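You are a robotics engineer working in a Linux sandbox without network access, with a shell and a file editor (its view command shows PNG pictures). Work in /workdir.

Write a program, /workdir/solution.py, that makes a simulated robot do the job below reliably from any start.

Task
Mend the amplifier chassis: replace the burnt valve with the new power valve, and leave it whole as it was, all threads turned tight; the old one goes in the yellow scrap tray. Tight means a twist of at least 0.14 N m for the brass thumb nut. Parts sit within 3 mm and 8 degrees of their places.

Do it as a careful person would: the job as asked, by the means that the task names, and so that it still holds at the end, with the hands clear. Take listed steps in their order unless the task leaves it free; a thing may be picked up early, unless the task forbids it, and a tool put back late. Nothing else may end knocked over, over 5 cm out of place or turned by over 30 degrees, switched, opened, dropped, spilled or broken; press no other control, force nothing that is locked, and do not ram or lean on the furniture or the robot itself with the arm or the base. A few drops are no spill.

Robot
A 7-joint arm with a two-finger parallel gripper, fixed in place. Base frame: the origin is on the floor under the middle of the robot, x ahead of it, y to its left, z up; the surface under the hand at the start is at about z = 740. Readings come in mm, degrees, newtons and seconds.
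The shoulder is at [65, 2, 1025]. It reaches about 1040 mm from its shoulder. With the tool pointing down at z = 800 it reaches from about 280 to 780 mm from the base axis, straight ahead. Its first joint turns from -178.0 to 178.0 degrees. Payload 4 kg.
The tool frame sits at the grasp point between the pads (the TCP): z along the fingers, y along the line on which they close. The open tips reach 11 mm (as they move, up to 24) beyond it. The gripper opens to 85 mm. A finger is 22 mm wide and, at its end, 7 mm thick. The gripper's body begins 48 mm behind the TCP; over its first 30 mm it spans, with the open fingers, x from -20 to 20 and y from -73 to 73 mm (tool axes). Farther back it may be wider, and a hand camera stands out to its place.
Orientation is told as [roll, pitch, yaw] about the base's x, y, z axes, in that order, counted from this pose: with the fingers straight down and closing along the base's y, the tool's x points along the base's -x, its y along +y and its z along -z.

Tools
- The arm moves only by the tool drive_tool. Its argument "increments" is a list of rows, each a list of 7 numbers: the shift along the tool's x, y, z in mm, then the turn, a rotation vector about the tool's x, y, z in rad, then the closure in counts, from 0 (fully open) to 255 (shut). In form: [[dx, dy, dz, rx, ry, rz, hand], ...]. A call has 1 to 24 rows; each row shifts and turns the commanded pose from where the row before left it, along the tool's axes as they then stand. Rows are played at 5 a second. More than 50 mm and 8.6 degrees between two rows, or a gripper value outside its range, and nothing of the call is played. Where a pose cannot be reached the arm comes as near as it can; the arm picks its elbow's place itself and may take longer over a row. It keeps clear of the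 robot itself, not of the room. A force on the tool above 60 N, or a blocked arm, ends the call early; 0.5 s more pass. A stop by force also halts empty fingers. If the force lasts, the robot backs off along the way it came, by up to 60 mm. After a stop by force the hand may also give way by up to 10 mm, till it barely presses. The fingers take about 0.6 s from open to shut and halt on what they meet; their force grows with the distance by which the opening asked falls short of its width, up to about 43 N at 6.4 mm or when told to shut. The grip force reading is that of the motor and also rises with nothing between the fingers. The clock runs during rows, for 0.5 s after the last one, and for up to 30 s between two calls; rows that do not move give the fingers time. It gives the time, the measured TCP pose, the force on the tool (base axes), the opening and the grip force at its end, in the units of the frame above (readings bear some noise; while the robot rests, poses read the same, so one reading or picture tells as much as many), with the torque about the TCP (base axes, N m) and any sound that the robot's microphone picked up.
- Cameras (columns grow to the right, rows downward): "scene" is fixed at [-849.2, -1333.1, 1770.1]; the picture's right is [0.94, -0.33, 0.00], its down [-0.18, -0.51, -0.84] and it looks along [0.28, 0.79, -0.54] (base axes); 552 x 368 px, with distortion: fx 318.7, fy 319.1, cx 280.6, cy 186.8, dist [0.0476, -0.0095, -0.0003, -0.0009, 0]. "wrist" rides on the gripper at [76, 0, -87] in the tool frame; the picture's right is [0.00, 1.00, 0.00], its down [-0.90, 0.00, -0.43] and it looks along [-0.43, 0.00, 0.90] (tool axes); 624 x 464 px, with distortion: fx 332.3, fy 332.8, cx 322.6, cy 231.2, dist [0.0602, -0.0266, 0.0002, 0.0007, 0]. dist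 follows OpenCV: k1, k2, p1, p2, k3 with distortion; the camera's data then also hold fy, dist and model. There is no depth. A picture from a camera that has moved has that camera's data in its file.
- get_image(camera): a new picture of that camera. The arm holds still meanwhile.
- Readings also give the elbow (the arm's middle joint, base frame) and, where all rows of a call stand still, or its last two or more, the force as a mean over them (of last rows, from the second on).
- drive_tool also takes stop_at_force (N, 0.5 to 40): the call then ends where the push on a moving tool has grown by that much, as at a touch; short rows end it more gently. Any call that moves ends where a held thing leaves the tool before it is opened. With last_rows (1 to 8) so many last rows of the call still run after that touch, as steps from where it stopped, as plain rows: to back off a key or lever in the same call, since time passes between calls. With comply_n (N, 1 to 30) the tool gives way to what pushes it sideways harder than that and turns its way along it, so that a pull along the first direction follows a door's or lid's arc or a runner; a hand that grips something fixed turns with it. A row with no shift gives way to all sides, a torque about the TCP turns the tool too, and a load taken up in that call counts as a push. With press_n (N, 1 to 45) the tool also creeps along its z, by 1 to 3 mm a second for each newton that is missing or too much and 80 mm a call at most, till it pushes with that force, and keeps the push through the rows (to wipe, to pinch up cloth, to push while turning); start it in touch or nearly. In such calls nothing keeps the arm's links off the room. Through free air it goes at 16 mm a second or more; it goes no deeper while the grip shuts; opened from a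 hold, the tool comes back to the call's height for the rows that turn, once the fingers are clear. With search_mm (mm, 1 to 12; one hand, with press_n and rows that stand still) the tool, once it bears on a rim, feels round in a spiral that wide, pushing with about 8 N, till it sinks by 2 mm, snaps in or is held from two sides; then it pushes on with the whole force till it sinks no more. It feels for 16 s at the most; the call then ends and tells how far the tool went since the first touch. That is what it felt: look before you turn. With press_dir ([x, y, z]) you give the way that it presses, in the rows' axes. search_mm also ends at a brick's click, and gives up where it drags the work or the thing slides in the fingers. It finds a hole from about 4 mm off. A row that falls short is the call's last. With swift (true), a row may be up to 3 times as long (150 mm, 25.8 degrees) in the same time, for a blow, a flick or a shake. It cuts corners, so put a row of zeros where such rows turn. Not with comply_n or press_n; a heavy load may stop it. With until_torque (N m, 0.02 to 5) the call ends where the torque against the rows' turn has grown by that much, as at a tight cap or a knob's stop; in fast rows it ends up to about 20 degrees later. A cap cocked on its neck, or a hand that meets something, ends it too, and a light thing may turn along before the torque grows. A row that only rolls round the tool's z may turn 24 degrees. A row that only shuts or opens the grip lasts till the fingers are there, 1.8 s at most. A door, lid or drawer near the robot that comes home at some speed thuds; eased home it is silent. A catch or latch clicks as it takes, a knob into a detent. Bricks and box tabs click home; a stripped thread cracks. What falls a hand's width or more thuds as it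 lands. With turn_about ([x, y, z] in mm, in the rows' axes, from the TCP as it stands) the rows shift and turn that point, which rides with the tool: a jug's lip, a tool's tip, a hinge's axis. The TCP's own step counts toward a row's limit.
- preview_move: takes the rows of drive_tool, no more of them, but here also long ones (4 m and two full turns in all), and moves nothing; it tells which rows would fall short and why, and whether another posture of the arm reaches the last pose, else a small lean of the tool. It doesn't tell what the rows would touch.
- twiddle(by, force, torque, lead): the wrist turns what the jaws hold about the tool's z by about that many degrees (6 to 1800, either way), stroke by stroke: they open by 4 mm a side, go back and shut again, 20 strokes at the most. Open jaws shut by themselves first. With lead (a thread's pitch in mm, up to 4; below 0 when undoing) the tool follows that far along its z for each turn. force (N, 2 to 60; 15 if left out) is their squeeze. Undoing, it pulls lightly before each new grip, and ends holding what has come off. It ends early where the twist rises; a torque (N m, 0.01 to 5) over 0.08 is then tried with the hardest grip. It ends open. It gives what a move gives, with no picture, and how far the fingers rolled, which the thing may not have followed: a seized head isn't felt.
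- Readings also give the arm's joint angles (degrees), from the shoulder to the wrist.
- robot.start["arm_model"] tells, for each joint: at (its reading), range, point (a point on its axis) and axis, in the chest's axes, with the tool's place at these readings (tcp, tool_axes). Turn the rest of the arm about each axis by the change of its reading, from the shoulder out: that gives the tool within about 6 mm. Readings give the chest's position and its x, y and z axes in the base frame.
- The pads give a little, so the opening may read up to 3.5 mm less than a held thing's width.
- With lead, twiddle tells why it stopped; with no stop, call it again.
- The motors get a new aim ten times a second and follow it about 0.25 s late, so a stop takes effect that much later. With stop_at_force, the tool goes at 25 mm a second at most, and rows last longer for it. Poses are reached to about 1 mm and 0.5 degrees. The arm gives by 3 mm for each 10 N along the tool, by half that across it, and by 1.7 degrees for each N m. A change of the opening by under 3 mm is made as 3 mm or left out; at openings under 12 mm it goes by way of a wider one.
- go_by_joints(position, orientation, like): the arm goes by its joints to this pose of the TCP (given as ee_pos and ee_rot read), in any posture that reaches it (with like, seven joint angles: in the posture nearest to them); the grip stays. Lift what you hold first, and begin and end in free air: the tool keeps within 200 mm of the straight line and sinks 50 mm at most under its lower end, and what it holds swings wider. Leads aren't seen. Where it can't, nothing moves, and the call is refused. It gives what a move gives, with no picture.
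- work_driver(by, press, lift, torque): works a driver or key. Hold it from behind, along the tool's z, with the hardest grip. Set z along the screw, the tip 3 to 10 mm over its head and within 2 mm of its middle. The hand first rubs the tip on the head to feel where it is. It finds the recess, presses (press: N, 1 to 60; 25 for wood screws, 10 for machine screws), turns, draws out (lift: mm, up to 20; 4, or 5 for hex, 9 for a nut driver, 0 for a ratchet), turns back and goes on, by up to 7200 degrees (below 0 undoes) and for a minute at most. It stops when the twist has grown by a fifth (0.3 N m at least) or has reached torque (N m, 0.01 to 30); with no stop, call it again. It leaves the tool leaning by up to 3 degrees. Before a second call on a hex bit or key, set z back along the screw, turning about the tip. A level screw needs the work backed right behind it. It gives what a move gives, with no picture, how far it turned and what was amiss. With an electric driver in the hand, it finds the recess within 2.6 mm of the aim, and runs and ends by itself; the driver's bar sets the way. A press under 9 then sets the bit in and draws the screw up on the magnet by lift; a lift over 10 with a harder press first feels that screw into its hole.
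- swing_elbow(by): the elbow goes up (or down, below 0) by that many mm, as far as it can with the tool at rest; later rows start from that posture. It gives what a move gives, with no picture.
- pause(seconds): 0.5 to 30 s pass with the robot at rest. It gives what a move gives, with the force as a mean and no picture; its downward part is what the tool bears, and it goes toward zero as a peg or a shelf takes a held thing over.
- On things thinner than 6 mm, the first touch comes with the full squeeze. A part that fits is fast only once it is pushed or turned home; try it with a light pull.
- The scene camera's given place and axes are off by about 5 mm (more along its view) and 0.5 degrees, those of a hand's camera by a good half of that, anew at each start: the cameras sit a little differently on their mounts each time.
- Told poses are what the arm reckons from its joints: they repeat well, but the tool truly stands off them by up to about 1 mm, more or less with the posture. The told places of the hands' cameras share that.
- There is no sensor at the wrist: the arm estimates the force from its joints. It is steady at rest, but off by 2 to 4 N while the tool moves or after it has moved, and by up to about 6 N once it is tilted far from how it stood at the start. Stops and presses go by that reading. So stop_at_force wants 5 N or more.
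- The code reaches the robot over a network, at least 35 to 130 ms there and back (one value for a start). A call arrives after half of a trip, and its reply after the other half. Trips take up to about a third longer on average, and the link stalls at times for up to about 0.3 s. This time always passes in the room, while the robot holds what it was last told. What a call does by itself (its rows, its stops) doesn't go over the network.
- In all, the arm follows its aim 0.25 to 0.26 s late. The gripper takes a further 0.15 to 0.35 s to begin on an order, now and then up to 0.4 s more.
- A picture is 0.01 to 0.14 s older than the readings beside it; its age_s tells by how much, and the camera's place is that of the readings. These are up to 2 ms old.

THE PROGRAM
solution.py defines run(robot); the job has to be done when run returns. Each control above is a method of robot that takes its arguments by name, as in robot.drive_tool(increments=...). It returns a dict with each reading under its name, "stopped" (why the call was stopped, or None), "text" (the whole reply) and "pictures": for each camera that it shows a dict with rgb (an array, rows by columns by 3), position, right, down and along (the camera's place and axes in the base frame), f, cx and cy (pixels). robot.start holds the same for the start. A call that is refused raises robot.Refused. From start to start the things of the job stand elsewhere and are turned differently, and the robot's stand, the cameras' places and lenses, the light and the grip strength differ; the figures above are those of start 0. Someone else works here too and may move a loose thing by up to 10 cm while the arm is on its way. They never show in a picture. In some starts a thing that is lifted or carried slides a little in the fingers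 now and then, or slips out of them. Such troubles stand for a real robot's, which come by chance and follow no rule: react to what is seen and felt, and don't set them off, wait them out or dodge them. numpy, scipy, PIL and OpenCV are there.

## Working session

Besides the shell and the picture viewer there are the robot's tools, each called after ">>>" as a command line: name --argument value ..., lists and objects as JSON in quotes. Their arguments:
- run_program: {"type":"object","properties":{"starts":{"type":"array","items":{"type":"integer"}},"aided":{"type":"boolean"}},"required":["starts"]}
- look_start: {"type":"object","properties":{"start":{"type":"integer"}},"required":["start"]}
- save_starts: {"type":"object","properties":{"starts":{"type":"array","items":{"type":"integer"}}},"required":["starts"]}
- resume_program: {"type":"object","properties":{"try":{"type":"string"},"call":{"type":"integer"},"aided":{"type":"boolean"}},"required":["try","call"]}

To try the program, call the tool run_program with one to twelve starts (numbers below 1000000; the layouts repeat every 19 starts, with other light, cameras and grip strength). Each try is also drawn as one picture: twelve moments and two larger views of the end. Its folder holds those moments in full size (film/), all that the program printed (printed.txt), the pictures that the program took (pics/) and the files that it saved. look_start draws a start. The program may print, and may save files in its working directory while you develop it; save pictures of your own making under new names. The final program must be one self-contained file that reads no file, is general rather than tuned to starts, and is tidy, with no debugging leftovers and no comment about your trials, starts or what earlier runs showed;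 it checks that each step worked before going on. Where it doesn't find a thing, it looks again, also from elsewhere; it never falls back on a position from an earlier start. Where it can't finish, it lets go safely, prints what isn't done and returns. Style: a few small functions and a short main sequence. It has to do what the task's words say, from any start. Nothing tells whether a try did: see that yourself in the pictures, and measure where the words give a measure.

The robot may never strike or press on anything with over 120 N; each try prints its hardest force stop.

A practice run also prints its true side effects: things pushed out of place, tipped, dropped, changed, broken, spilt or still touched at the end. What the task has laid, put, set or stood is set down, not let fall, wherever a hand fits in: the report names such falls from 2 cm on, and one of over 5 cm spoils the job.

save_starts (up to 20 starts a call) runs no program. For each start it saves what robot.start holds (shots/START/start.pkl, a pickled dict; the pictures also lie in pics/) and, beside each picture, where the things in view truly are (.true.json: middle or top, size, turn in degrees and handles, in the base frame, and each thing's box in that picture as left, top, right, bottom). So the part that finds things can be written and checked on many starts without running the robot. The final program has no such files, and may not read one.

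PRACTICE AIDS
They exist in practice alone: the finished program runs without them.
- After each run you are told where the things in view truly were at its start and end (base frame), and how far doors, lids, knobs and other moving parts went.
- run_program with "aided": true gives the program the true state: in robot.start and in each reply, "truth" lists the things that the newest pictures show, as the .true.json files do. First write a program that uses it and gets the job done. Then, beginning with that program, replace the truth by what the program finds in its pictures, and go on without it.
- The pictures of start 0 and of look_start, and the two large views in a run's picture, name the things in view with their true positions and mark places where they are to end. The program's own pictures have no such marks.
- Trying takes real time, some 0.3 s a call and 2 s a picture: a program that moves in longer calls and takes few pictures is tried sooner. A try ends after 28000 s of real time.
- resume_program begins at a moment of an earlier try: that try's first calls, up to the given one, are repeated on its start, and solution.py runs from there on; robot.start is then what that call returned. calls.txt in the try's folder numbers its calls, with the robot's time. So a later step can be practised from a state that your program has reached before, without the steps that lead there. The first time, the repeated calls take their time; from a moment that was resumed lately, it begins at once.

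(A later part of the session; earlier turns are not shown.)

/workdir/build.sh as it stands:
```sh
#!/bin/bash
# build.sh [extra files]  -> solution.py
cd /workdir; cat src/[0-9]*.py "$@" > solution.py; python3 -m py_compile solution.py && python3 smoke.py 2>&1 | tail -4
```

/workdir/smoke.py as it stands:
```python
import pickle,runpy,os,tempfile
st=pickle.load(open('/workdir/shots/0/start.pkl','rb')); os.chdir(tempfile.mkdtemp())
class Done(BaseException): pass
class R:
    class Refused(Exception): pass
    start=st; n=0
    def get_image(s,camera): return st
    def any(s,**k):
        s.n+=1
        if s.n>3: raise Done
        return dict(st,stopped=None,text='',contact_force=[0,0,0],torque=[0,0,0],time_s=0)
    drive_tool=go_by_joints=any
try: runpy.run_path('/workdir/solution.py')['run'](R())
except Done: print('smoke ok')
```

>>> run_program --starts '[300,301,302,303,304,305,306,307,308,309,310,311]' --aided false

```text
start 300: the program ran to its end; ended at 1248 s after 418 calls; force stops 0; side effects: none; picture: runs/033_start300/film.png
truly, at the start (base frame, mm): amplifier chassis middle [624.0, 257.0, 829.0], turned -44.0 degrees; red valve guard middle [608.0, 240.0, 885.0], turned -44.0 degrees; power valve middle [588.0, 260.0, 841.0], turned -44.0 degrees; power valve middle [761.0, -99.0, 765.0], turned -1.0 degrees; brass thumb nut middle [558.0, 289.0, 900.0], turned -44.0 degrees; brass thumb nut middle [659.0, 192.0, 900.0], turned -44.0 degrees; burnt valve middle [629.0, 221.0, 841.0], turned -44.0 degrees; yellow scrap tray inside top [561.0, -89.0, 754.0], turned -89.0 degrees
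truly, at the end (base frame, mm): amplifier chassis middle [624.0, 256.0, 829.0], turned -44.0 degrees; red valve guard middle [609.0, 240.0, 885.0], turned -44.0 degrees; power valve middle [588.0, 259.0, 841.0], turned -44.0 degrees; power valve middle [629.0, 220.0, 841.0], turned -44.0 degrees; brass thumb nut middle [558.0, 288.0, 900.0], turned 23.0 degrees; brass thumb nut middle [659.0, 191.0, 900.0], turned -57.0 degrees; burnt valve middle [567.0, -94.0, 769.0], turned 171.0 degrees; yellow scrap tray inside top [561.0, -90.0, 754.0], turned -89.0 degrees; amplifier board middle [633.0, 133.0, 753.0], turned -89.0 degrees; amplifier leaflet middle [937.0, 143.0, 873.0], turned -84.0 degrees; yellow scrap tray middle [561.0, -90.0, 762.0], turned -89.0 degrees
Trouble: the new valve was not found.
Trouble: the right nut is not where it should be.
The amplifier is mended.

start 301: the program ran to its end; ended at 1274 s after 461 calls; force stops 0; side effects: none; picture: runs/033_start301/film.png
truly, at the start (base frame, mm): amplifier chassis middle [547.0, -414.0, 829.0], turned -97.0 degrees; red valve guard middle [525.0, -412.0, 885.0], turned -97.0 degrees; power valve middle [528.0, -384.0, 841.0], turned -97.0 degrees; power valve middle [408.0, -757.0, 765.0], turned 88.0 degrees; brass thumb nut middle [533.0, -342.0, 900.0], turned -97.0 degrees; brass thumb nut middle [516.0, -481.0, 900.0], turned -97.0 degrees; burnt valve middle [521.0, -440.0, 841.0], turned -97.0 degrees; yellow scrap tray inside top [278.0, -606.0, 754.0], turned -135.0 degrees
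truly, at the end (base frame, mm): amplifier chassis middle [548.0, -415.0, 829.0], turned -97.0 degrees; red valve guard middle [525.0, -412.0, 885.0], turned -97.0 degrees; power valve middle [529.0, -384.0, 841.0], turned -97.0 degrees; power valve middle [522.0, -440.0, 841.0], turned -97.0 degrees; brass thumb nut middle [534.0, -343.0, 900.0], turned -104.0 degrees; brass thumb nut middle [517.0, -482.0, 900.0], turned -143.0 degrees; burnt valve middle [288.0, -606.0, 769.0], turned -54.0 degrees; yellow scrap tray inside top [278.0, -606.0, 754.0], turned -135.0 degrees; amplifier board middle [489.0, -502.0, 753.0], turned -135.0 degrees; amplifier leaflet middle [749.0, -649.0, 873.0], turned -129.0 degrees; yellow scrap tray middle [278.0, -606.0, 762.0], turned -135.0 degrees
truly, parts that move: brown carton right bottom flap turns from 90 (shut) to 0 (open) degrees: 1 at the start, 1 to 1 on the way, 1 at the end; brown carton left bottom flap turns from 90 (shut) to 0 (open) degrees: -1.1 at the start, -1.1 to -1.1 on the way, -1.1 at the end; brown carton front bottom flap turns from 90 (shut) to 0 (open) degrees: 0.2 at the start, 0.2 to 0.2 on the way, 0.2 at the end
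Trouble: the left nut is not where it should be.
Trouble: the left nut is out of reach.
Trouble: the left nut is out of reach.
The amplifier is mended.

start 302: the program ran to its end; ended at 886 s after 317 calls; force stops 0; side effects: none; picture: runs/033_start302/film.png
truly, at the start (base frame, mm): amplifier chassis middle [404.0, 425.0, 829.0], turned -50.0 degrees; red valve guard middle [386.0, 411.0, 885.0], turned -50.0 degrees; power valve middle [368.0, 432.0, 841.0], turned -50.0 degrees; power valve middle [660.0, 254.0, 765.0], turned 42.0 degrees; brass thumb nut middle [431.0, 357.0, 900.0], turned -50.0 degrees; burnt valve middle [404.0, 389.0, 841.0], turned -50.0 degrees; yellow scrap tray inside top [536.0, 116.0, 754.0], turned -47.0 degrees; yellow scrap tray middle [536.0, 116.0, 762.0], turned -47.0 degrees
truly, at the end (base frame, mm): amplifier chassis middle [403.0, 425.0, 829.0], turned -50.0 degrees; red valve guard middle [386.0, 411.0, 885.0], turned -50.0 degrees; power valve middle [368.0, 432.0, 841.0], turned -50.0 degrees; power valve middle [403.0, 388.0, 841.0], turned -50.0 degrees; brass thumb nut middle [341.0, 464.0, 900.0], turned -46.0 degrees; brass thumb nut middle [430.0, 356.0, 900.0], turned -82.0 degrees; burnt valve middle [527.0, 117.0, 769.0], turned -156.0 degrees; yellow scrap tray inside top [536.0, 116.0, 754.0], turned -47.0 degrees; amplifier board middle [438.0, 329.0, 753.0], turned -47.0 degrees; amplifier leaflet middle [625.0, 534.0, 873.0], turned -44.0 degrees; yellow scrap tray middle [536.0, 116.0, 762.0], turned -47.0 degrees
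truly, parts that move: brown carton right bottom flap turns from 90 (shut) to 0 (open) degrees: 1 at the start, 1 to 1 on the way, 1 at the end; brown carton left bottom flap turns from 90 (shut) to 0 (open) degrees: -1.1 at the start, -1.1 to -1.1 on the way, -1.1 at the end; brown carton front bottom flap turns from 90 (shut) to 0 (open) degrees: 0.2 at the start, 0.2 to 0.2 on the way, 0.2 at the end
Trouble: the right nut slipped out of the fingers.
Trouble: the left nut does not sit on the guard.
The amplifier is mended.

start 303: the program ran to its end; ended at 1068 s after 405 calls; force stops 0; side effects: none; picture: runs/033_start303/film.png
truly, at the start (base frame, mm): amplifier chassis middle [401.0, -477.0, 829.0], turned -123.0 degrees; red valve guard middle [382.0, -465.0, 885.0], turned -123.0 degrees; power valve middle [398.0, -441.0, 841.0], turned -123.0 degrees; power valve middle [268.0, -738.0, 765.0], turned 45.0 degrees; brass thumb nut middle [421.0, -406.0, 900.0], turned -123.0 degrees; brass thumb nut middle [344.0, -523.0, 900.0], turned -123.0 degrees; burnt valve middle [367.0, -488.0, 841.0], turned -123.0 degrees; yellow scrap tray inside top [136.0, -586.0, 754.0], turned -137.0 degrees; amplifier board middle [349.0, -489.0, 753.0], turned -137.0 degrees
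truly, at the end (base frame, mm): amplifier chassis middle [401.0, -477.0, 829.0], turned -123.0 degrees; red valve guard middle [383.0, -466.0, 885.0], turned -123.0 degrees; power valve middle [397.0, -442.0, 841.0], turned -123.0 degrees; power valve middle [367.0, -488.0, 841.0], turned -123.0 degrees; brass thumb nut middle [420.0, -406.0, 900.0], turned -141.0 degrees; brass thumb nut middle [344.0, -524.0, 900.0], turned -128.0 degrees; burnt valve middle [138.0, -583.0, 769.0], turned -57.0 degrees; yellow scrap tray inside top [136.0, -587.0, 754.0], turned -137.0 degrees; amplifier board middle [349.0, -489.0, 753.0], turned -137.0 degrees; amplifier leaflet middle [537.0, -719.0, 873.0], turned -135.0 degrees; yellow scrap tray middle [136.0, -587.0, 762.0], turned -137.0 degrees
Trouble: the new valve slipped out of the fingers.
Trouble: no place for the new valve is in reach.
The amplifier is mended.

start 304: the program ran to its end; ended at 774 s after 263 calls; force stops 0; side effects: none; picture: runs/033_start304/film.png
truly, at the start (base frame, mm): amplifier chassis middle [426.0, -92.0, 829.0], turned -125.0 degrees; red valve guard middle [408.0, -80.0, 885.0], turned -125.0 degrees; power valve middle [424.0, -57.0, 841.0], turned -125.0 degrees; power valve middle [510.0, -415.0, 798.0], turned -90.0 degrees; brass thumb nut middle [447.0, -22.0, 900.0], turned -125.0 degrees; brass thumb nut middle [368.0, -137.0, 900.0], turned -125.0 degrees; burnt valve middle [392.0, -103.0, 841.0], turned -125.0 degrees; yellow scrap tray inside top [375.0, -432.0, 754.0], turned -90.0 degrees
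truly, at the end (base frame, mm): amplifier chassis middle [425.0, -92.0, 829.0], turned -125.0 degrees; red valve guard middle [407.0, -80.0, 885.0], turned -125.0 degrees; power valve middle [423.0, -56.0, 841.0], turned -125.0 degrees; power valve middle [390.0, -102.0, 841.0], turned -125.0 degrees; brass thumb nut middle [447.0, -22.0, 900.0], turned -149.0 degrees; brass thumb nut middle [367.0, -137.0, 900.0], turned -154.0 degrees; burnt valve middle [371.0, -426.0, 769.0], turned 172.0 degrees; yellow scrap tray inside top [375.0, -432.0, 754.0], turned -90.0 degrees; amplifier board middle [450.0, -210.0, 753.0], turned -90.0 degrees; amplifier leaflet middle [714.0, -222.0, 873.0], turned -90.0 degrees; yellow scrap tray middle [375.0, -432.0, 762.0], turned -90.0 degrees
truly, parts that move: brown carton right bottom flap turns from 90 (shut) to 0 (open) degrees: 1 at the start, 1 to 1 on the way, 1 at the end; brown carton front bottom flap turns from 90 (shut) to 0 (open) degrees: 0.2 at the start, 0.2 to 0.2 on the way, 0.2 at the end
The amplifier is mended.

start 305: the program ran to its end; ended at 934 s after 357 calls; force stops 0; side effects: none; picture: runs/033_start305/film.png
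truly, at the start (base frame, mm): amplifier chassis middle [253.0, 487.0, 829.0], turned -16.0 degrees; red valve guard middle [247.0, 465.0, 885.0], turned -16.0 degrees; power valve middle [220.0, 473.0, 841.0], turned -16.0 degrees; power valve middle [460.0, 620.0, 765.0], turned 100.0 degrees; brass thumb nut middle [179.0, 484.0, 900.0], turned -16.0 degrees; brass thumb nut middle [314.0, 446.0, 900.0], turned -16.0 degrees; burnt valve middle [274.0, 458.0, 841.0], turned -16.0 degrees; yellow scrap tray inside top [482.0, 441.0, 754.0], turned 0.0 degrees
truly, at the end (base frame, mm): amplifier chassis middle [253.0, 486.0, 829.0], turned -16.0 degrees; red valve guard middle [247.0, 465.0, 885.0], turned -15.0 degrees; power valve middle [220.0, 472.0, 841.0], turned -16.0 degrees; power valve middle [274.0, 457.0, 842.0], turned -16.0 degrees; brass thumb nut middle [179.0, 483.0, 900.0], turned -8.0 degrees; brass thumb nut middle [314.0, 445.0, 900.0], turned -3.0 degrees; burnt valve middle [476.0, 438.0, 769.0], turned 177.0 degrees; yellow scrap tray inside top [482.0, 440.0, 754.0], turned 0.0 degrees; amplifier board middle [260.0, 516.0, 753.0], turned 0.0 degrees; yellow scrap tray middle [482.0, 440.0, 762.0], turned 0.0 degrees; amplifier leaflet middle [162.0, 829.0, 873.0], turned 5.0 degrees
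The amplifier is mended.

start 306: the program ran to its end; ended at 858 s after 290 calls; force stops 0; side effects: none; picture: runs/033_start306/film.png
truly, at the start (base frame, mm): amplifier chassis middle [313.0, -285.0, 829.0], turned -157.0 degrees; red valve guard middle [304.0, -264.0, 885.0], turned -157.0 degrees; power valve middle [330.0, -253.0, 841.0], turned -157.0 degrees; power valve middle [162.0, -557.0, 798.0], turned -133.0 degrees; brass thumb nut middle [369.0, -237.0, 900.0], turned -157.0 degrees; burnt valve middle [279.0, -275.0, 841.0], turned -157.0 degrees; yellow scrap tray inside top [51.0, -478.0, 754.0], turned -133.0 degrees
truly, at the end (base frame, mm): amplifier chassis middle [313.0, -284.0, 829.0], turned -157.0 degrees; red valve guard middle [304.0, -264.0, 885.0], turned -157.0 degrees; power valve middle [330.0, -252.0, 841.0], turned -157.0 degrees; power valve middle [278.0, -272.0, 842.0], turned -157.0 degrees; brass thumb nut middle [369.0, -236.0, 900.0], turned -80.0 degrees; brass thumb nut middle [240.0, -290.0, 900.0], turned -39.0 degrees; burnt valve middle [54.0, -473.0, 769.0], turned -33.0 degrees; yellow scrap tray inside top [51.0, -478.0, 754.0], turned -133.0 degrees; amplifier board middle [256.0, -365.0, 753.0], turned -133.0 degrees; amplifier leaflet middle [446.0, -570.0, 873.0], turned -136.0 degrees; yellow scrap tray middle [51.0, -478.0, 762.0], turned -133.0 degrees
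truly, parts that move: brown carton right bottom flap turns from 90 (shut) to 0 (open) degrees: 1 at the start, 1 to 1 on the way, 1 at the end
Trouble: the right nut is not where it should be.
The amplifier is mended.

start 307: the program ran to its end; ended at 942 s after 332 calls; force stops 0; side effects: none; picture: runs/033_start307/film.png
truly, at the start (base frame, mm): amplifier chassis middle [302.0, -509.0, 829.0], turned -139.0 degrees; red valve guard middle [288.0, -492.0, 885.0], turned -139.0 degrees; power valve middle [309.0, -474.0, 841.0], turned -139.0 degrees; power valve middle [189.0, -760.0, 765.0], turned 56.0 degrees; brass thumb nut middle [340.0, -446.0, 900.0], turned -139.0 degrees; burnt valve middle [267.0, -511.0, 841.0], turned -139.0 degrees; yellow scrap tray inside top [66.0, -621.0, 754.0], turned -136.0 degrees; amplifier board middle [277.0, -520.0, 753.0], turned -136.0 degrees
truly, at the end (base frame, mm): amplifier chassis middle [303.0, -510.0, 829.0], turned -139.0 degrees; red valve guard middle [288.0, -493.0, 885.0], turned -139.0 degrees; power valve middle [309.0, -474.0, 841.0], turned -139.0 degrees; power valve middle [267.0, -510.0, 841.0], turned -139.0 degrees; brass thumb nut middle [341.0, -447.0, 900.0], turned -157.0 degrees; brass thumb nut middle [235.0, -539.0, 900.0], turned -116.0 degrees; burnt valve middle [73.0, -622.0, 769.0], turned -35.0 degrees; yellow scrap tray inside top [67.0, -622.0, 754.0], turned -136.0 degrees; amplifier board middle [278.0, -520.0, 753.0], turned -136.0 degrees; amplifier leaflet middle [440.0, -743.0, 873.0], turned -136.0 degrees; yellow scrap tray middle [67.0, -622.0, 762.0], turned -136.0 degrees
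The amplifier is mended.

start 308: the program ran to its end; ended at 917 s after 294 calls; force stops 0; side effects: none; picture: runs/033_start308/film.png
truly, at the start (base frame, mm): amplifier chassis middle [471.0, -506.0, 829.0], turned -178.0 degrees; red valve guard middle [470.0, -484.0, 885.0], turned -178.0 degrees; power valve middle [498.0, -482.0, 841.0], turned -178.0 degrees; power valve middle [223.0, -514.0, 798.0], turned -180.0 degrees; brass thumb nut middle [540.0, -481.0, 900.0], turned -178.0 degrees; brass thumb nut middle [400.0, -486.0, 900.0], turned -178.0 degrees; burnt valve middle [442.0, -485.0, 841.0], turned -178.0 degrees; yellow scrap tray inside top [205.0, -379.0, 754.0], turned -180.0 degrees; yellow scrap tray middle [205.0, -379.0, 762.0], turned -180.0 degrees; amplifier board middle [427.0, -454.0, 753.0], turned -180.0 degrees
truly, at the end (base frame, mm): amplifier chassis middle [471.0, -505.0, 829.0], turned -178.0 degrees; red valve guard middle [471.0, -482.0, 885.0], turned -178.0 degrees; power valve middle [498.0, -481.0, 841.0], turned -178.0 degrees; power valve middle [442.0, -482.0, 841.0], turned -178.0 degrees; brass thumb nut middle [540.0, -480.0, 900.0], turned -178.0 degrees; brass thumb nut middle [400.0, -485.0, 900.0], turned -136.0 degrees; burnt valve middle [201.0, -374.0, 769.0], turned 100.0 degrees; yellow scrap tray inside top [205.0, -378.0, 754.0], turned -180.0 degrees; amplifier board middle [427.0, -453.0, 753.0], turned -180.0 degrees; amplifier leaflet middle [447.0, -726.0, 873.0], turned -179.0 degrees; yellow scrap tray middle [205.0, -378.0, 762.0], turned -180.0 degrees
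Trouble: the left nut slipped out of the fingers.
The amplifier is mended.

start 309: the program ran to its end; ended at 916 s after 326 calls; force stops 0; side effects: none; picture: runs/033_start309/film.png
truly, at the start (base frame, mm): amplifier chassis middle [580.0, -130.0, 829.0], turned -48.0 degrees; red valve guard middle [563.0, -145.0, 885.0], turned -48.0 degrees; power valve middle [544.0, -124.0, 841.0], turned -48.0 degrees; power valve middle [699.0, -377.0, 765.0], turned -26.0 degrees; brass thumb nut middle [516.0, -93.0, 900.0], turned -48.0 degrees; brass thumb nut middle [610.0, -196.0, 900.0], turned -48.0 degrees; burnt valve middle [582.0, -165.0, 841.0], turned -48.0 degrees; yellow scrap tray inside top [513.0, -372.0, 754.0], turned -89.0 degrees
truly, at the end (base frame, mm): amplifier chassis middle [580.0, -130.0, 829.0], turned -48.0 degrees; red valve guard middle [564.0, -145.0, 885.0], turned -48.0 degrees; power valve middle [544.0, -124.0, 841.0], turned -48.0 degrees; power valve middle [582.0, -166.0, 841.0], turned -48.0 degrees; brass thumb nut middle [516.0, -93.0, 900.0], turned -96.0 degrees; brass thumb nut middle [611.0, -197.0, 900.0], turned -42.0 degrees; burnt valve middle [508.0, -364.0, 769.0], turned -9.0 degrees; yellow scrap tray inside top [513.0, -371.0, 754.0], turned -89.0 degrees; amplifier board middle [586.0, -149.0, 753.0], turned -89.0 degrees; yellow scrap tray middle [513.0, -371.0, 762.0], turned -89.0 degrees; amplifier leaflet middle [884.0, -254.0, 873.0], turned -97.0 degrees
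The amplifier is mended.

start 310: the program ran to its end; ended at 919 s after 308 calls; force stops 0; side effects: none; picture: runs/033_start310/film.png
truly, at the start (base frame, mm): amplifier chassis middle [153.0, 527.0, 829.0], turned -43.0 degrees; red valve guard middle [138.0, 510.0, 885.0], turned -43.0 degrees; power valve middle [117.0, 529.0, 841.0], turned -43.0 degrees; power valve middle [437.0, 469.0, 765.0], turned 33.0 degrees; brass thumb nut middle [189.0, 463.0, 900.0], turned -43.0 degrees; burnt valve middle [158.0, 491.0, 841.0], turned -43.0 degrees; yellow scrap tray inside top [339.0, 355.0, 754.0], turned 122.0 degrees; yellow scrap tray middle [339.0, 355.0, 762.0], turned 122.0 degrees
truly, at the end (base frame, mm): amplifier chassis middle [154.0, 527.0, 829.0], turned -43.0 degrees; red valve guard middle [137.0, 511.0, 885.0], turned -43.0 degrees; power valve middle [118.0, 530.0, 841.0], turned -43.0 degrees; power valve middle [158.0, 491.0, 841.0], turned -43.0 degrees; brass thumb nut middle [87.0, 558.0, 900.0], turned -125.0 degrees; brass thumb nut middle [189.0, 463.0, 900.0], turned -40.0 degrees; burnt valve middle [338.0, 353.0, 769.0], turned -129.0 degrees; yellow scrap tray inside top [340.0, 355.0, 754.0], turned 122.0 degrees; amplifier board middle [208.0, 549.0, 753.0], turned -48.0 degrees; yellow scrap tray middle [340.0, 355.0, 762.0], turned 122.0 degrees; amplifier leaflet middle [417.0, 749.0, 873.0], turned -42.0 degrees
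The amplifier is mended.

start 311: the program ran to its end; ended at 817 s after 271 calls; force stops 0; side effects: none; picture: runs/033_start311/film.png
truly, at the start (base frame, mm): amplifier chassis middle [318.0, -514.0, 829.0], turned -110.0 degrees; red valve guard middle [296.0, -506.0, 885.0], turned -110.0 degrees; power valve middle [306.0, -480.0, 841.0], turned -110.0 degrees; power valve middle [168.0, -760.0, 798.0], turned -133.0 degrees; brass thumb nut middle [321.0, -440.0, 900.0], turned -110.0 degrees; brass thumb nut middle [272.0, -572.0, 900.0], turned -110.0 degrees; burnt valve middle [287.0, -532.0, 841.0], turned -110.0 degrees; yellow scrap tray inside top [57.0, -681.0, 754.0], turned -133.0 degrees
truly, at the end (base frame, mm): amplifier chassis middle [318.0, -514.0, 829.0], turned -110.0 degrees; red valve guard middle [297.0, -506.0, 885.0], turned -110.0 degrees; power valve middle [307.0, -480.0, 841.0], turned -110.0 degrees; power valve middle [287.0, -533.0, 841.0], turned -110.0 degrees; brass thumb nut middle [321.0, -441.0, 900.0], turned -7.0 degrees; brass thumb nut middle [273.0, -572.0, 900.0], turned 25.0 degrees; burnt valve middle [58.0, -676.0, 769.0], turned -33.0 degrees; yellow scrap tray inside top [58.0, -681.0, 754.0], turned -133.0 degrees; amplifier board middle [264.0, -569.0, 753.0], turned -133.0 degrees; amplifier leaflet middle [527.0, -705.0, 873.0], turned -132.0 degrees; yellow scrap tray middle [58.0, -681.0, 762.0], turned -133.0 degrees
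truly, parts that move: brown carton left bottom flap turns from 90 (shut) to 0 (open) degrees: -1.1 at the start, -1.1 to -1.1 on the way, -1.1 at the end; brown carton right bottom flap turns from 90 (shut) to 0 (open) degrees: 1 at the start, 1 to 1 on the way, 1 at the end
The amplifier is mended.
```

View /workdir/runs/033_start301/film.png

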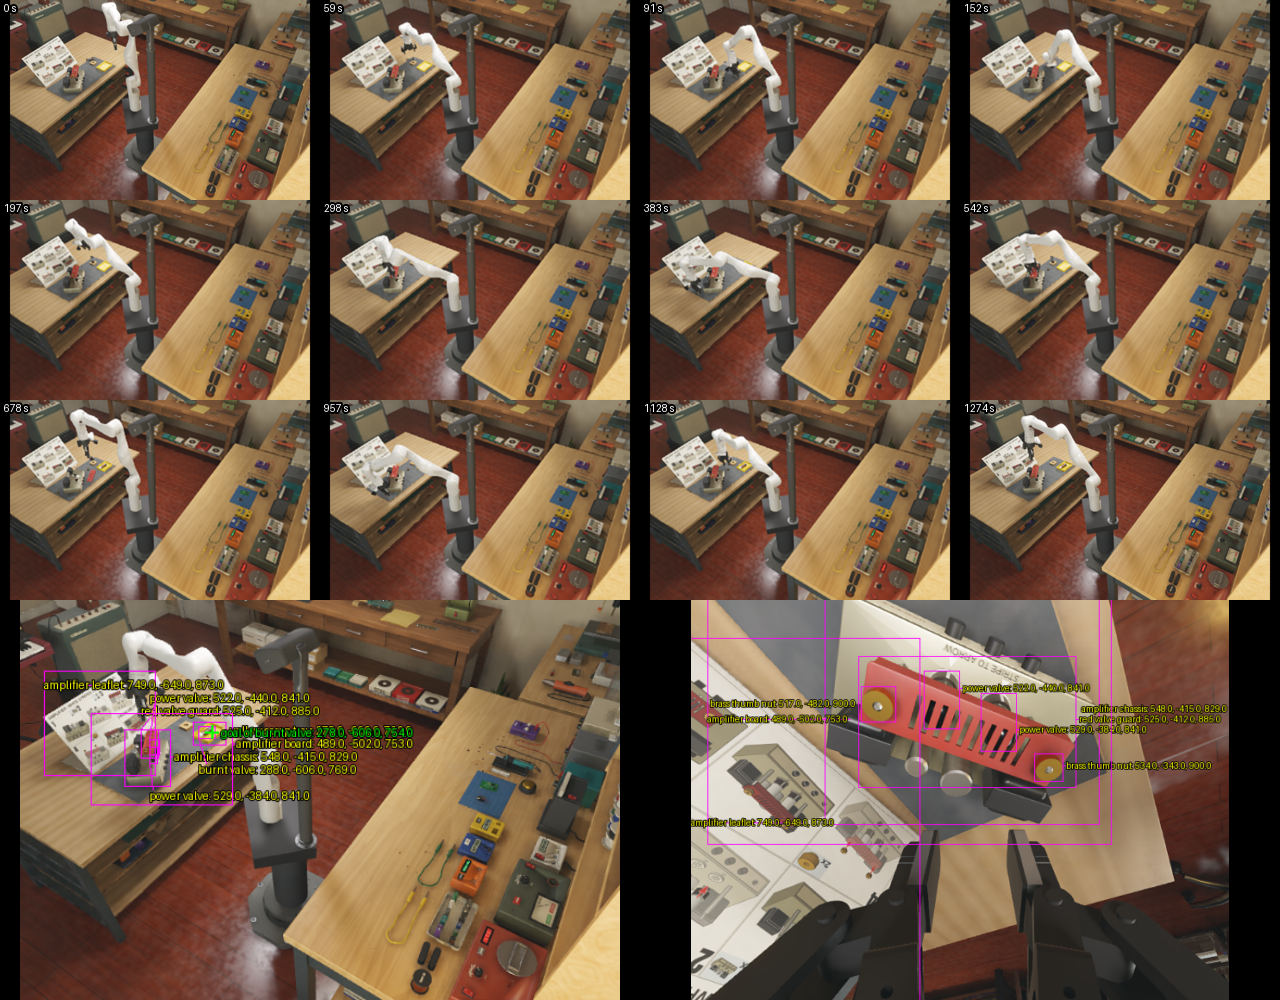

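```bash
cd /workdir; cp solution.py solution_final1.py; ls runs/033_start300 runs/033_start300/pics | head -30; ls runs/033_start300/pics | wc -l; head -30 runs/033_start300/calls.txt | cut -c1-200; for r in runs/033_*; do echo $r snap:$(grep -c snap $r/calls.txt) ; done
```

```text
runs/033_start300:
calls.txt
film
film.png
pics
printed.txt
solution.py

runs/033_start300/pics:
000_scene.json
000_scene.png
000_wrist.json
000_wrist.png
001_wrist.json
001_wrist.png
004_wrist.json
004_wrist.png
006_wrist.json
006_wrist.png
009_wrist.json
009_wrist.png
012_wrist.json
012_wrist.png
014_wrist.json
014_wrist.png
017_wrist.json
017_wrist.png
019_wrist.json
019_wrist.png
023_wrist.json
194
1 0.1 s get_image
2 7.5 s go_by_joints
3 7.6 s get_image
4 10.9 s drive_tool
5 11.1 s get_image
6 13.4 s drive_tool
7 13.5 s get_image
8 22.7 s go_by_joints
9 22.9 s get_image
10 24.1 s drive_tool
11 24.3 s get_image
12 37.1 s go_by_joints
13 37.2 s get_image
14 41.1 s go_by_joints
15 41.3 s get_image
16 53.8 s go_by_joints
17 54.8 s drive_tool
18 55.0 s get_image
19 57.1 s drive_tool
20 60.4 s go_by_joints
21 61.2 s drive_tool
22 61.3 s get_image
23 64.8 s drive_tool
24 64.9 s get_image
25 68.4 s drive_tool
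26 68.5 s get_image
27 71.9 s drive_tool
28 73.4 s drive_tool
29 76.5 s go_by_joints
30 78.0 s drive_tool
runs/033_start300 snap:0
runs/033_start301 snap:0
runs/033_start302 snap:0
runs/033_start303 snap:0
runs/033_start304 snap:0
runs/033_start305 snap:0
runs/033_start306 snap:0
runs/033_start307 snap:0
runs/033_start308 snap:0
runs/033_start309 snap:0
runs/033_start310 snap:0
runs/033_start311 snap:0
```

```bash
cd /workdir; ./build.sh devtail.py
```

```text
Trouble: the arm fell short of its pose.
smoke ok
```

>>> run_program --starts '[300,301,302,303,305,306]' --aided true

```text
start 300: the program ran to its end; ended at 894 s after 300 calls; force stops 0; side effects: none; picture: runs/034_start300/film.png
truly, at the start (base frame, mm): amplifier chassis middle [624.0, 257.0, 829.0], turned -44.0 degrees; red valve guard middle [608.0, 240.0, 885.0], turned -44.0 degrees; power valve middle [588.0, 260.0, 841.0], turned -44.0 degrees; power valve middle [761.0, -99.0, 765.0], turned -1.0 degrees; brass thumb nut middle [558.0, 289.0, 900.0], turned -44.0 degrees; brass thumb nut middle [659.0, 192.0, 900.0], turned -44.0 degrees; burnt valve middle [629.0, 221.0, 841.0], turned -44.0 degrees; yellow scrap tray inside top [561.0, -89.0, 754.0], turned -89.0 degrees
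truly, at the end (base frame, mm): amplifier chassis middle [624.0, 256.0, 829.0], turned -44.0 degrees; red valve guard middle [609.0, 240.0, 885.0], turned -44.0 degrees; power valve middle [588.0, 259.0, 841.0], turned -44.0 degrees; power valve middle [630.0, 221.0, 841.0], turned -44.0 degrees; brass thumb nut middle [558.0, 288.0, 900.0], turned 24.0 degrees; brass thumb nut middle [659.0, 191.0, 900.0], turned -68.0 degrees; burnt valve middle [561.0, -93.0, 769.0], turned 171.0 degrees; yellow scrap tray inside top [561.0, -90.0, 754.0], turned -89.0 degrees; amplifier board middle [633.0, 133.0, 753.0], turned -89.0 degrees; amplifier leaflet middle [937.0, 143.0, 873.0], turned -84.0 degrees; yellow scrap tray middle [561.0, -90.0, 762.0], turned -89.0 degrees
The amplifier is mended.

start 301: the program ran to its end; ended at 1058 s after 367 calls; force stops 0; side effects: none; picture: runs/034_start301/film.png
truly, at the start (base frame, mm): amplifier chassis middle [547.0, -414.0, 829.0], turned -97.0 degrees; red valve guard middle [525.0, -412.0, 885.0], turned -97.0 degrees; power valve middle [528.0, -384.0, 841.0], turned -97.0 degrees; power valve middle [408.0, -757.0, 765.0], turned 88.0 degrees; brass thumb nut middle [533.0, -342.0, 900.0], turned -97.0 degrees; brass thumb nut middle [516.0, -481.0, 900.0], turned -97.0 degrees; burnt valve middle [521.0, -440.0, 841.0], turned -97.0 degrees; yellow scrap tray inside top [278.0, -606.0, 754.0], turned -135.0 degrees
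truly, at the end (base frame, mm): amplifier chassis middle [548.0, -415.0, 829.0], turned -97.0 degrees; red valve guard middle [525.0, -412.0, 885.0], turned -97.0 degrees; power valve middle [529.0, -384.0, 841.0], turned -97.0 degrees; power valve middle [521.0, -440.0, 841.0], turned -97.0 degrees; brass thumb nut middle [534.0, -342.0, 900.0], turned -161.0 degrees; brass thumb nut middle [517.0, -481.0, 900.0], turned -161.0 degrees; burnt valve middle [282.0, -599.0, 769.0], turned -55.0 degrees; yellow scrap tray inside top [278.0, -606.0, 754.0], turned -135.0 degrees; amplifier board middle [488.0, -502.0, 753.0], turned -135.0 degrees; amplifier leaflet middle [749.0, -649.0, 873.0], turned -129.0 degrees; yellow scrap tray middle [278.0, -606.0, 762.0], turned -135.0 degrees
truly, parts that move: brown carton right bottom flap turns from 90 (shut) to 0 (open) degrees: 1 at the start, 1 to 1 on the way, 1 at the end; brown carton left bottom flap turns from 90 (shut) to 0 (open) degrees: -1.1 at the start, -1.1 to -1.1 on the way, -1.1 at the end; brown carton front bottom flap turns from 90 (shut) to 0 (open) degrees: 0.2 at the start, 0.2 to 0.2 on the way, 0.2 at the end
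The amplifier is mended.

start 302: the program ran to its end; ended at 899 s after 316 calls; force stops 0; side effects: none; picture: runs/034_start302/film.png
truly, at the start (base frame, mm): amplifier chassis middle [404.0, 425.0, 829.0], turned -50.0 degrees; red valve guard middle [386.0, 411.0, 885.0], turned -50.0 degrees; power valve middle [368.0, 432.0, 841.0], turned -50.0 degrees; power valve middle [660.0, 254.0, 765.0], turned 42.0 degrees; brass thumb nut middle [431.0, 357.0, 900.0], turned -50.0 degrees; burnt valve middle [404.0, 389.0, 841.0], turned -50.0 degrees; yellow scrap tray inside top [536.0, 116.0, 754.0], turned -47.0 degrees; yellow scrap tray middle [536.0, 116.0, 762.0], turned -47.0 degrees
truly, at the end (base frame, mm): amplifier chassis middle [403.0, 425.0, 829.0], turned -50.0 degrees; red valve guard middle [386.0, 411.0, 885.0], turned -50.0 degrees; power valve middle [368.0, 432.0, 841.0], turned -50.0 degrees; power valve middle [403.0, 388.0, 841.0], turned -50.0 degrees; brass thumb nut middle [341.0, 464.0, 900.0], turned -56.0 degrees; brass thumb nut middle [430.0, 356.0, 900.0], turned -69.0 degrees; burnt valve middle [527.0, 118.0, 769.0], turned -155.0 degrees; yellow scrap tray inside top [536.0, 116.0, 754.0], turned -47.0 degrees; amplifier board middle [439.0, 330.0, 753.0], turned -47.0 degrees; amplifier leaflet middle [625.0, 534.0, 873.0], turned -44.0 degrees; yellow scrap tray middle [536.0, 116.0, 762.0], turned -47.0 degrees
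truly, parts that move: brown carton right bottom flap turns from 90 (shut) to 0 (open) degrees: 1 at the start, 1 to 1 on the way, 1 at the end; brown carton left bottom flap turns from 90 (shut) to 0 (open) degrees: -1.1 at the start, -1.1 to -1.1 on the way, -1.1 at the end; brown carton front bottom flap turns from 90 (shut) to 0 (open) degrees: 0.2 at the start, 0.2 to 0.2 on the way, 0.2 at the end
The amplifier is mended.

start 303: the program ran to its end; ended at 977 s after 350 calls; force stops 0; side effects: none; picture: runs/034_start303/film.png
truly, at the start (base frame, mm): amplifier chassis middle [401.0, -477.0, 829.0], turned -123.0 degrees; red valve guard middle [382.0, -465.0, 885.0], turned -123.0 degrees; power valve middle [398.0, -441.0, 841.0], turned -123.0 degrees; power valve middle [268.0, -738.0, 765.0], turned 45.0 degrees; brass thumb nut middle [421.0, -406.0, 900.0], turned -123.0 degrees; brass thumb nut middle [344.0, -523.0, 900.0], turned -123.0 degrees; burnt valve middle [367.0, -488.0, 841.0], turned -123.0 degrees; yellow scrap tray inside top [136.0, -586.0, 754.0], turned -137.0 degrees; amplifier board middle [349.0, -489.0, 753.0], turned -137.0 degrees
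truly, at the end (base frame, mm): amplifier chassis middle [401.0, -477.0, 829.0], turned -123.0 degrees; red valve guard middle [383.0, -464.0, 885.0], turned -123.0 degrees; power valve middle [397.0, -441.0, 841.0], turned -123.0 degrees; power valve middle [366.0, -488.0, 841.0], turned -123.0 degrees; brass thumb nut middle [420.0, -406.0, 900.0], turned -145.0 degrees; brass thumb nut middle [344.0, -523.0, 900.0], turned -112.0 degrees; burnt valve middle [143.0, -588.0, 769.0], turned -52.0 degrees; yellow scrap tray inside top [136.0, -587.0, 754.0], turned -137.0 degrees; amplifier board middle [349.0, -489.0, 753.0], turned -137.0 degrees; amplifier leaflet middle [537.0, -719.0, 873.0], turned -135.0 degrees; yellow scrap tray middle [136.0, -587.0, 762.0], turned -137.0 degrees
The amplifier is mended.

start 305: the program ran to its end; ended at 947 s after 356 calls; force stops 0; side effects: none; picture: runs/034_start305/film.png
truly, at the start (base frame, mm): amplifier chassis middle [253.0, 487.0, 829.0], turned -16.0 degrees; red valve guard middle [247.0, 465.0, 885.0], turned -16.0 degrees; power valve middle [220.0, 473.0, 841.0], turned -16.0 degrees; power valve middle [460.0, 620.0, 765.0], turned 100.0 degrees; brass thumb nut middle [179.0, 484.0, 900.0], turned -16.0 degrees; brass thumb nut middle [314.0, 446.0, 900.0], turned -16.0 degrees; burnt valve middle [274.0, 458.0, 841.0], turned -16.0 degrees; yellow scrap tray inside top [482.0, 441.0, 754.0], turned 0.0 degrees
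truly, at the end (base frame, mm): amplifier chassis middle [253.0, 486.0, 829.0], turned -16.0 degrees; red valve guard middle [247.0, 465.0, 885.0], turned -16.0 degrees; power valve middle [220.0, 472.0, 841.0], turned -16.0 degrees; power valve middle [274.0, 457.0, 842.0], turned -16.0 degrees; brass thumb nut middle [179.0, 483.0, 900.0], turned -5.0 degrees; brass thumb nut middle [314.0, 446.0, 900.0], turned -9.0 degrees; burnt valve middle [477.0, 438.0, 769.0], turned 177.0 degrees; yellow scrap tray inside top [482.0, 440.0, 754.0], turned 0.0 degrees; amplifier board middle [260.0, 516.0, 753.0], turned 0.0 degrees; yellow scrap tray middle [482.0, 440.0, 762.0], turned 0.0 degrees; amplifier leaflet middle [162.0, 829.0, 873.0], turned 5.0 degrees
The amplifier is mended.

start 306: the program ran to its end; ended at 838 s after 264 calls; force stops 0; side effects: none; picture: runs/034_start306/film.png
truly, at the start (base frame, mm): amplifier chassis middle [313.0, -285.0, 829.0], turned -157.0 degrees; red valve guard middle [304.0, -264.0, 885.0], turned -157.0 degrees; power valve middle [330.0, -253.0, 841.0], turned -157.0 degrees; power valve middle [162.0, -557.0, 798.0], turned -133.0 degrees; brass thumb nut middle [369.0, -237.0, 900.0], turned -157.0 degrees; burnt valve middle [279.0, -275.0, 841.0], turned -157.0 degrees; yellow scrap tray inside top [51.0, -478.0, 754.0], turned -133.0 degrees
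truly, at the end (base frame, mm): amplifier chassis middle [313.0, -283.0, 829.0], turned -157.0 degrees; red valve guard middle [305.0, -263.0, 885.0], turned -157.0 degrees; power valve middle [330.0, -252.0, 841.0], turned -157.0 degrees; power valve middle [278.0, -273.0, 841.0], turned -157.0 degrees; brass thumb nut middle [369.0, -236.0, 900.0], turned -63.0 degrees; brass thumb nut middle [240.0, -290.0, 900.0], turned -122.0 degrees; burnt valve middle [55.0, -476.0, 769.0], turned -42.0 degrees; yellow scrap tray inside top [51.0, -478.0, 754.0], turned -133.0 degrees; amplifier board middle [256.0, -365.0, 753.0], turned -133.0 degrees; amplifier leaflet middle [446.0, -570.0, 873.0], turned -136.0 degrees; yellow scrap tray middle [51.0, -478.0, 762.0], turned -133.0 degrees
truly, parts that move: brown carton right bottom flap turns from 90 (shut) to 0 (open) degrees: 1 at the start, 1 to 1 on the way, 1 at the end
The amplifier is mended.
```

```bash
cd /workdir && ./build.sh && md5sum solution.py solution_final1.py && wc -l solution.py && diff -r src src_final1 && echo same
```

```text
Trouble: the arm fell short of its pose.
smoke ok
ae21dd191769a33d1900ebb55a20c2bb  solution.py
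ae21dd191769a33d1900ebb55a20c2bb  solution_final1.py
1837 solution.py
same
```

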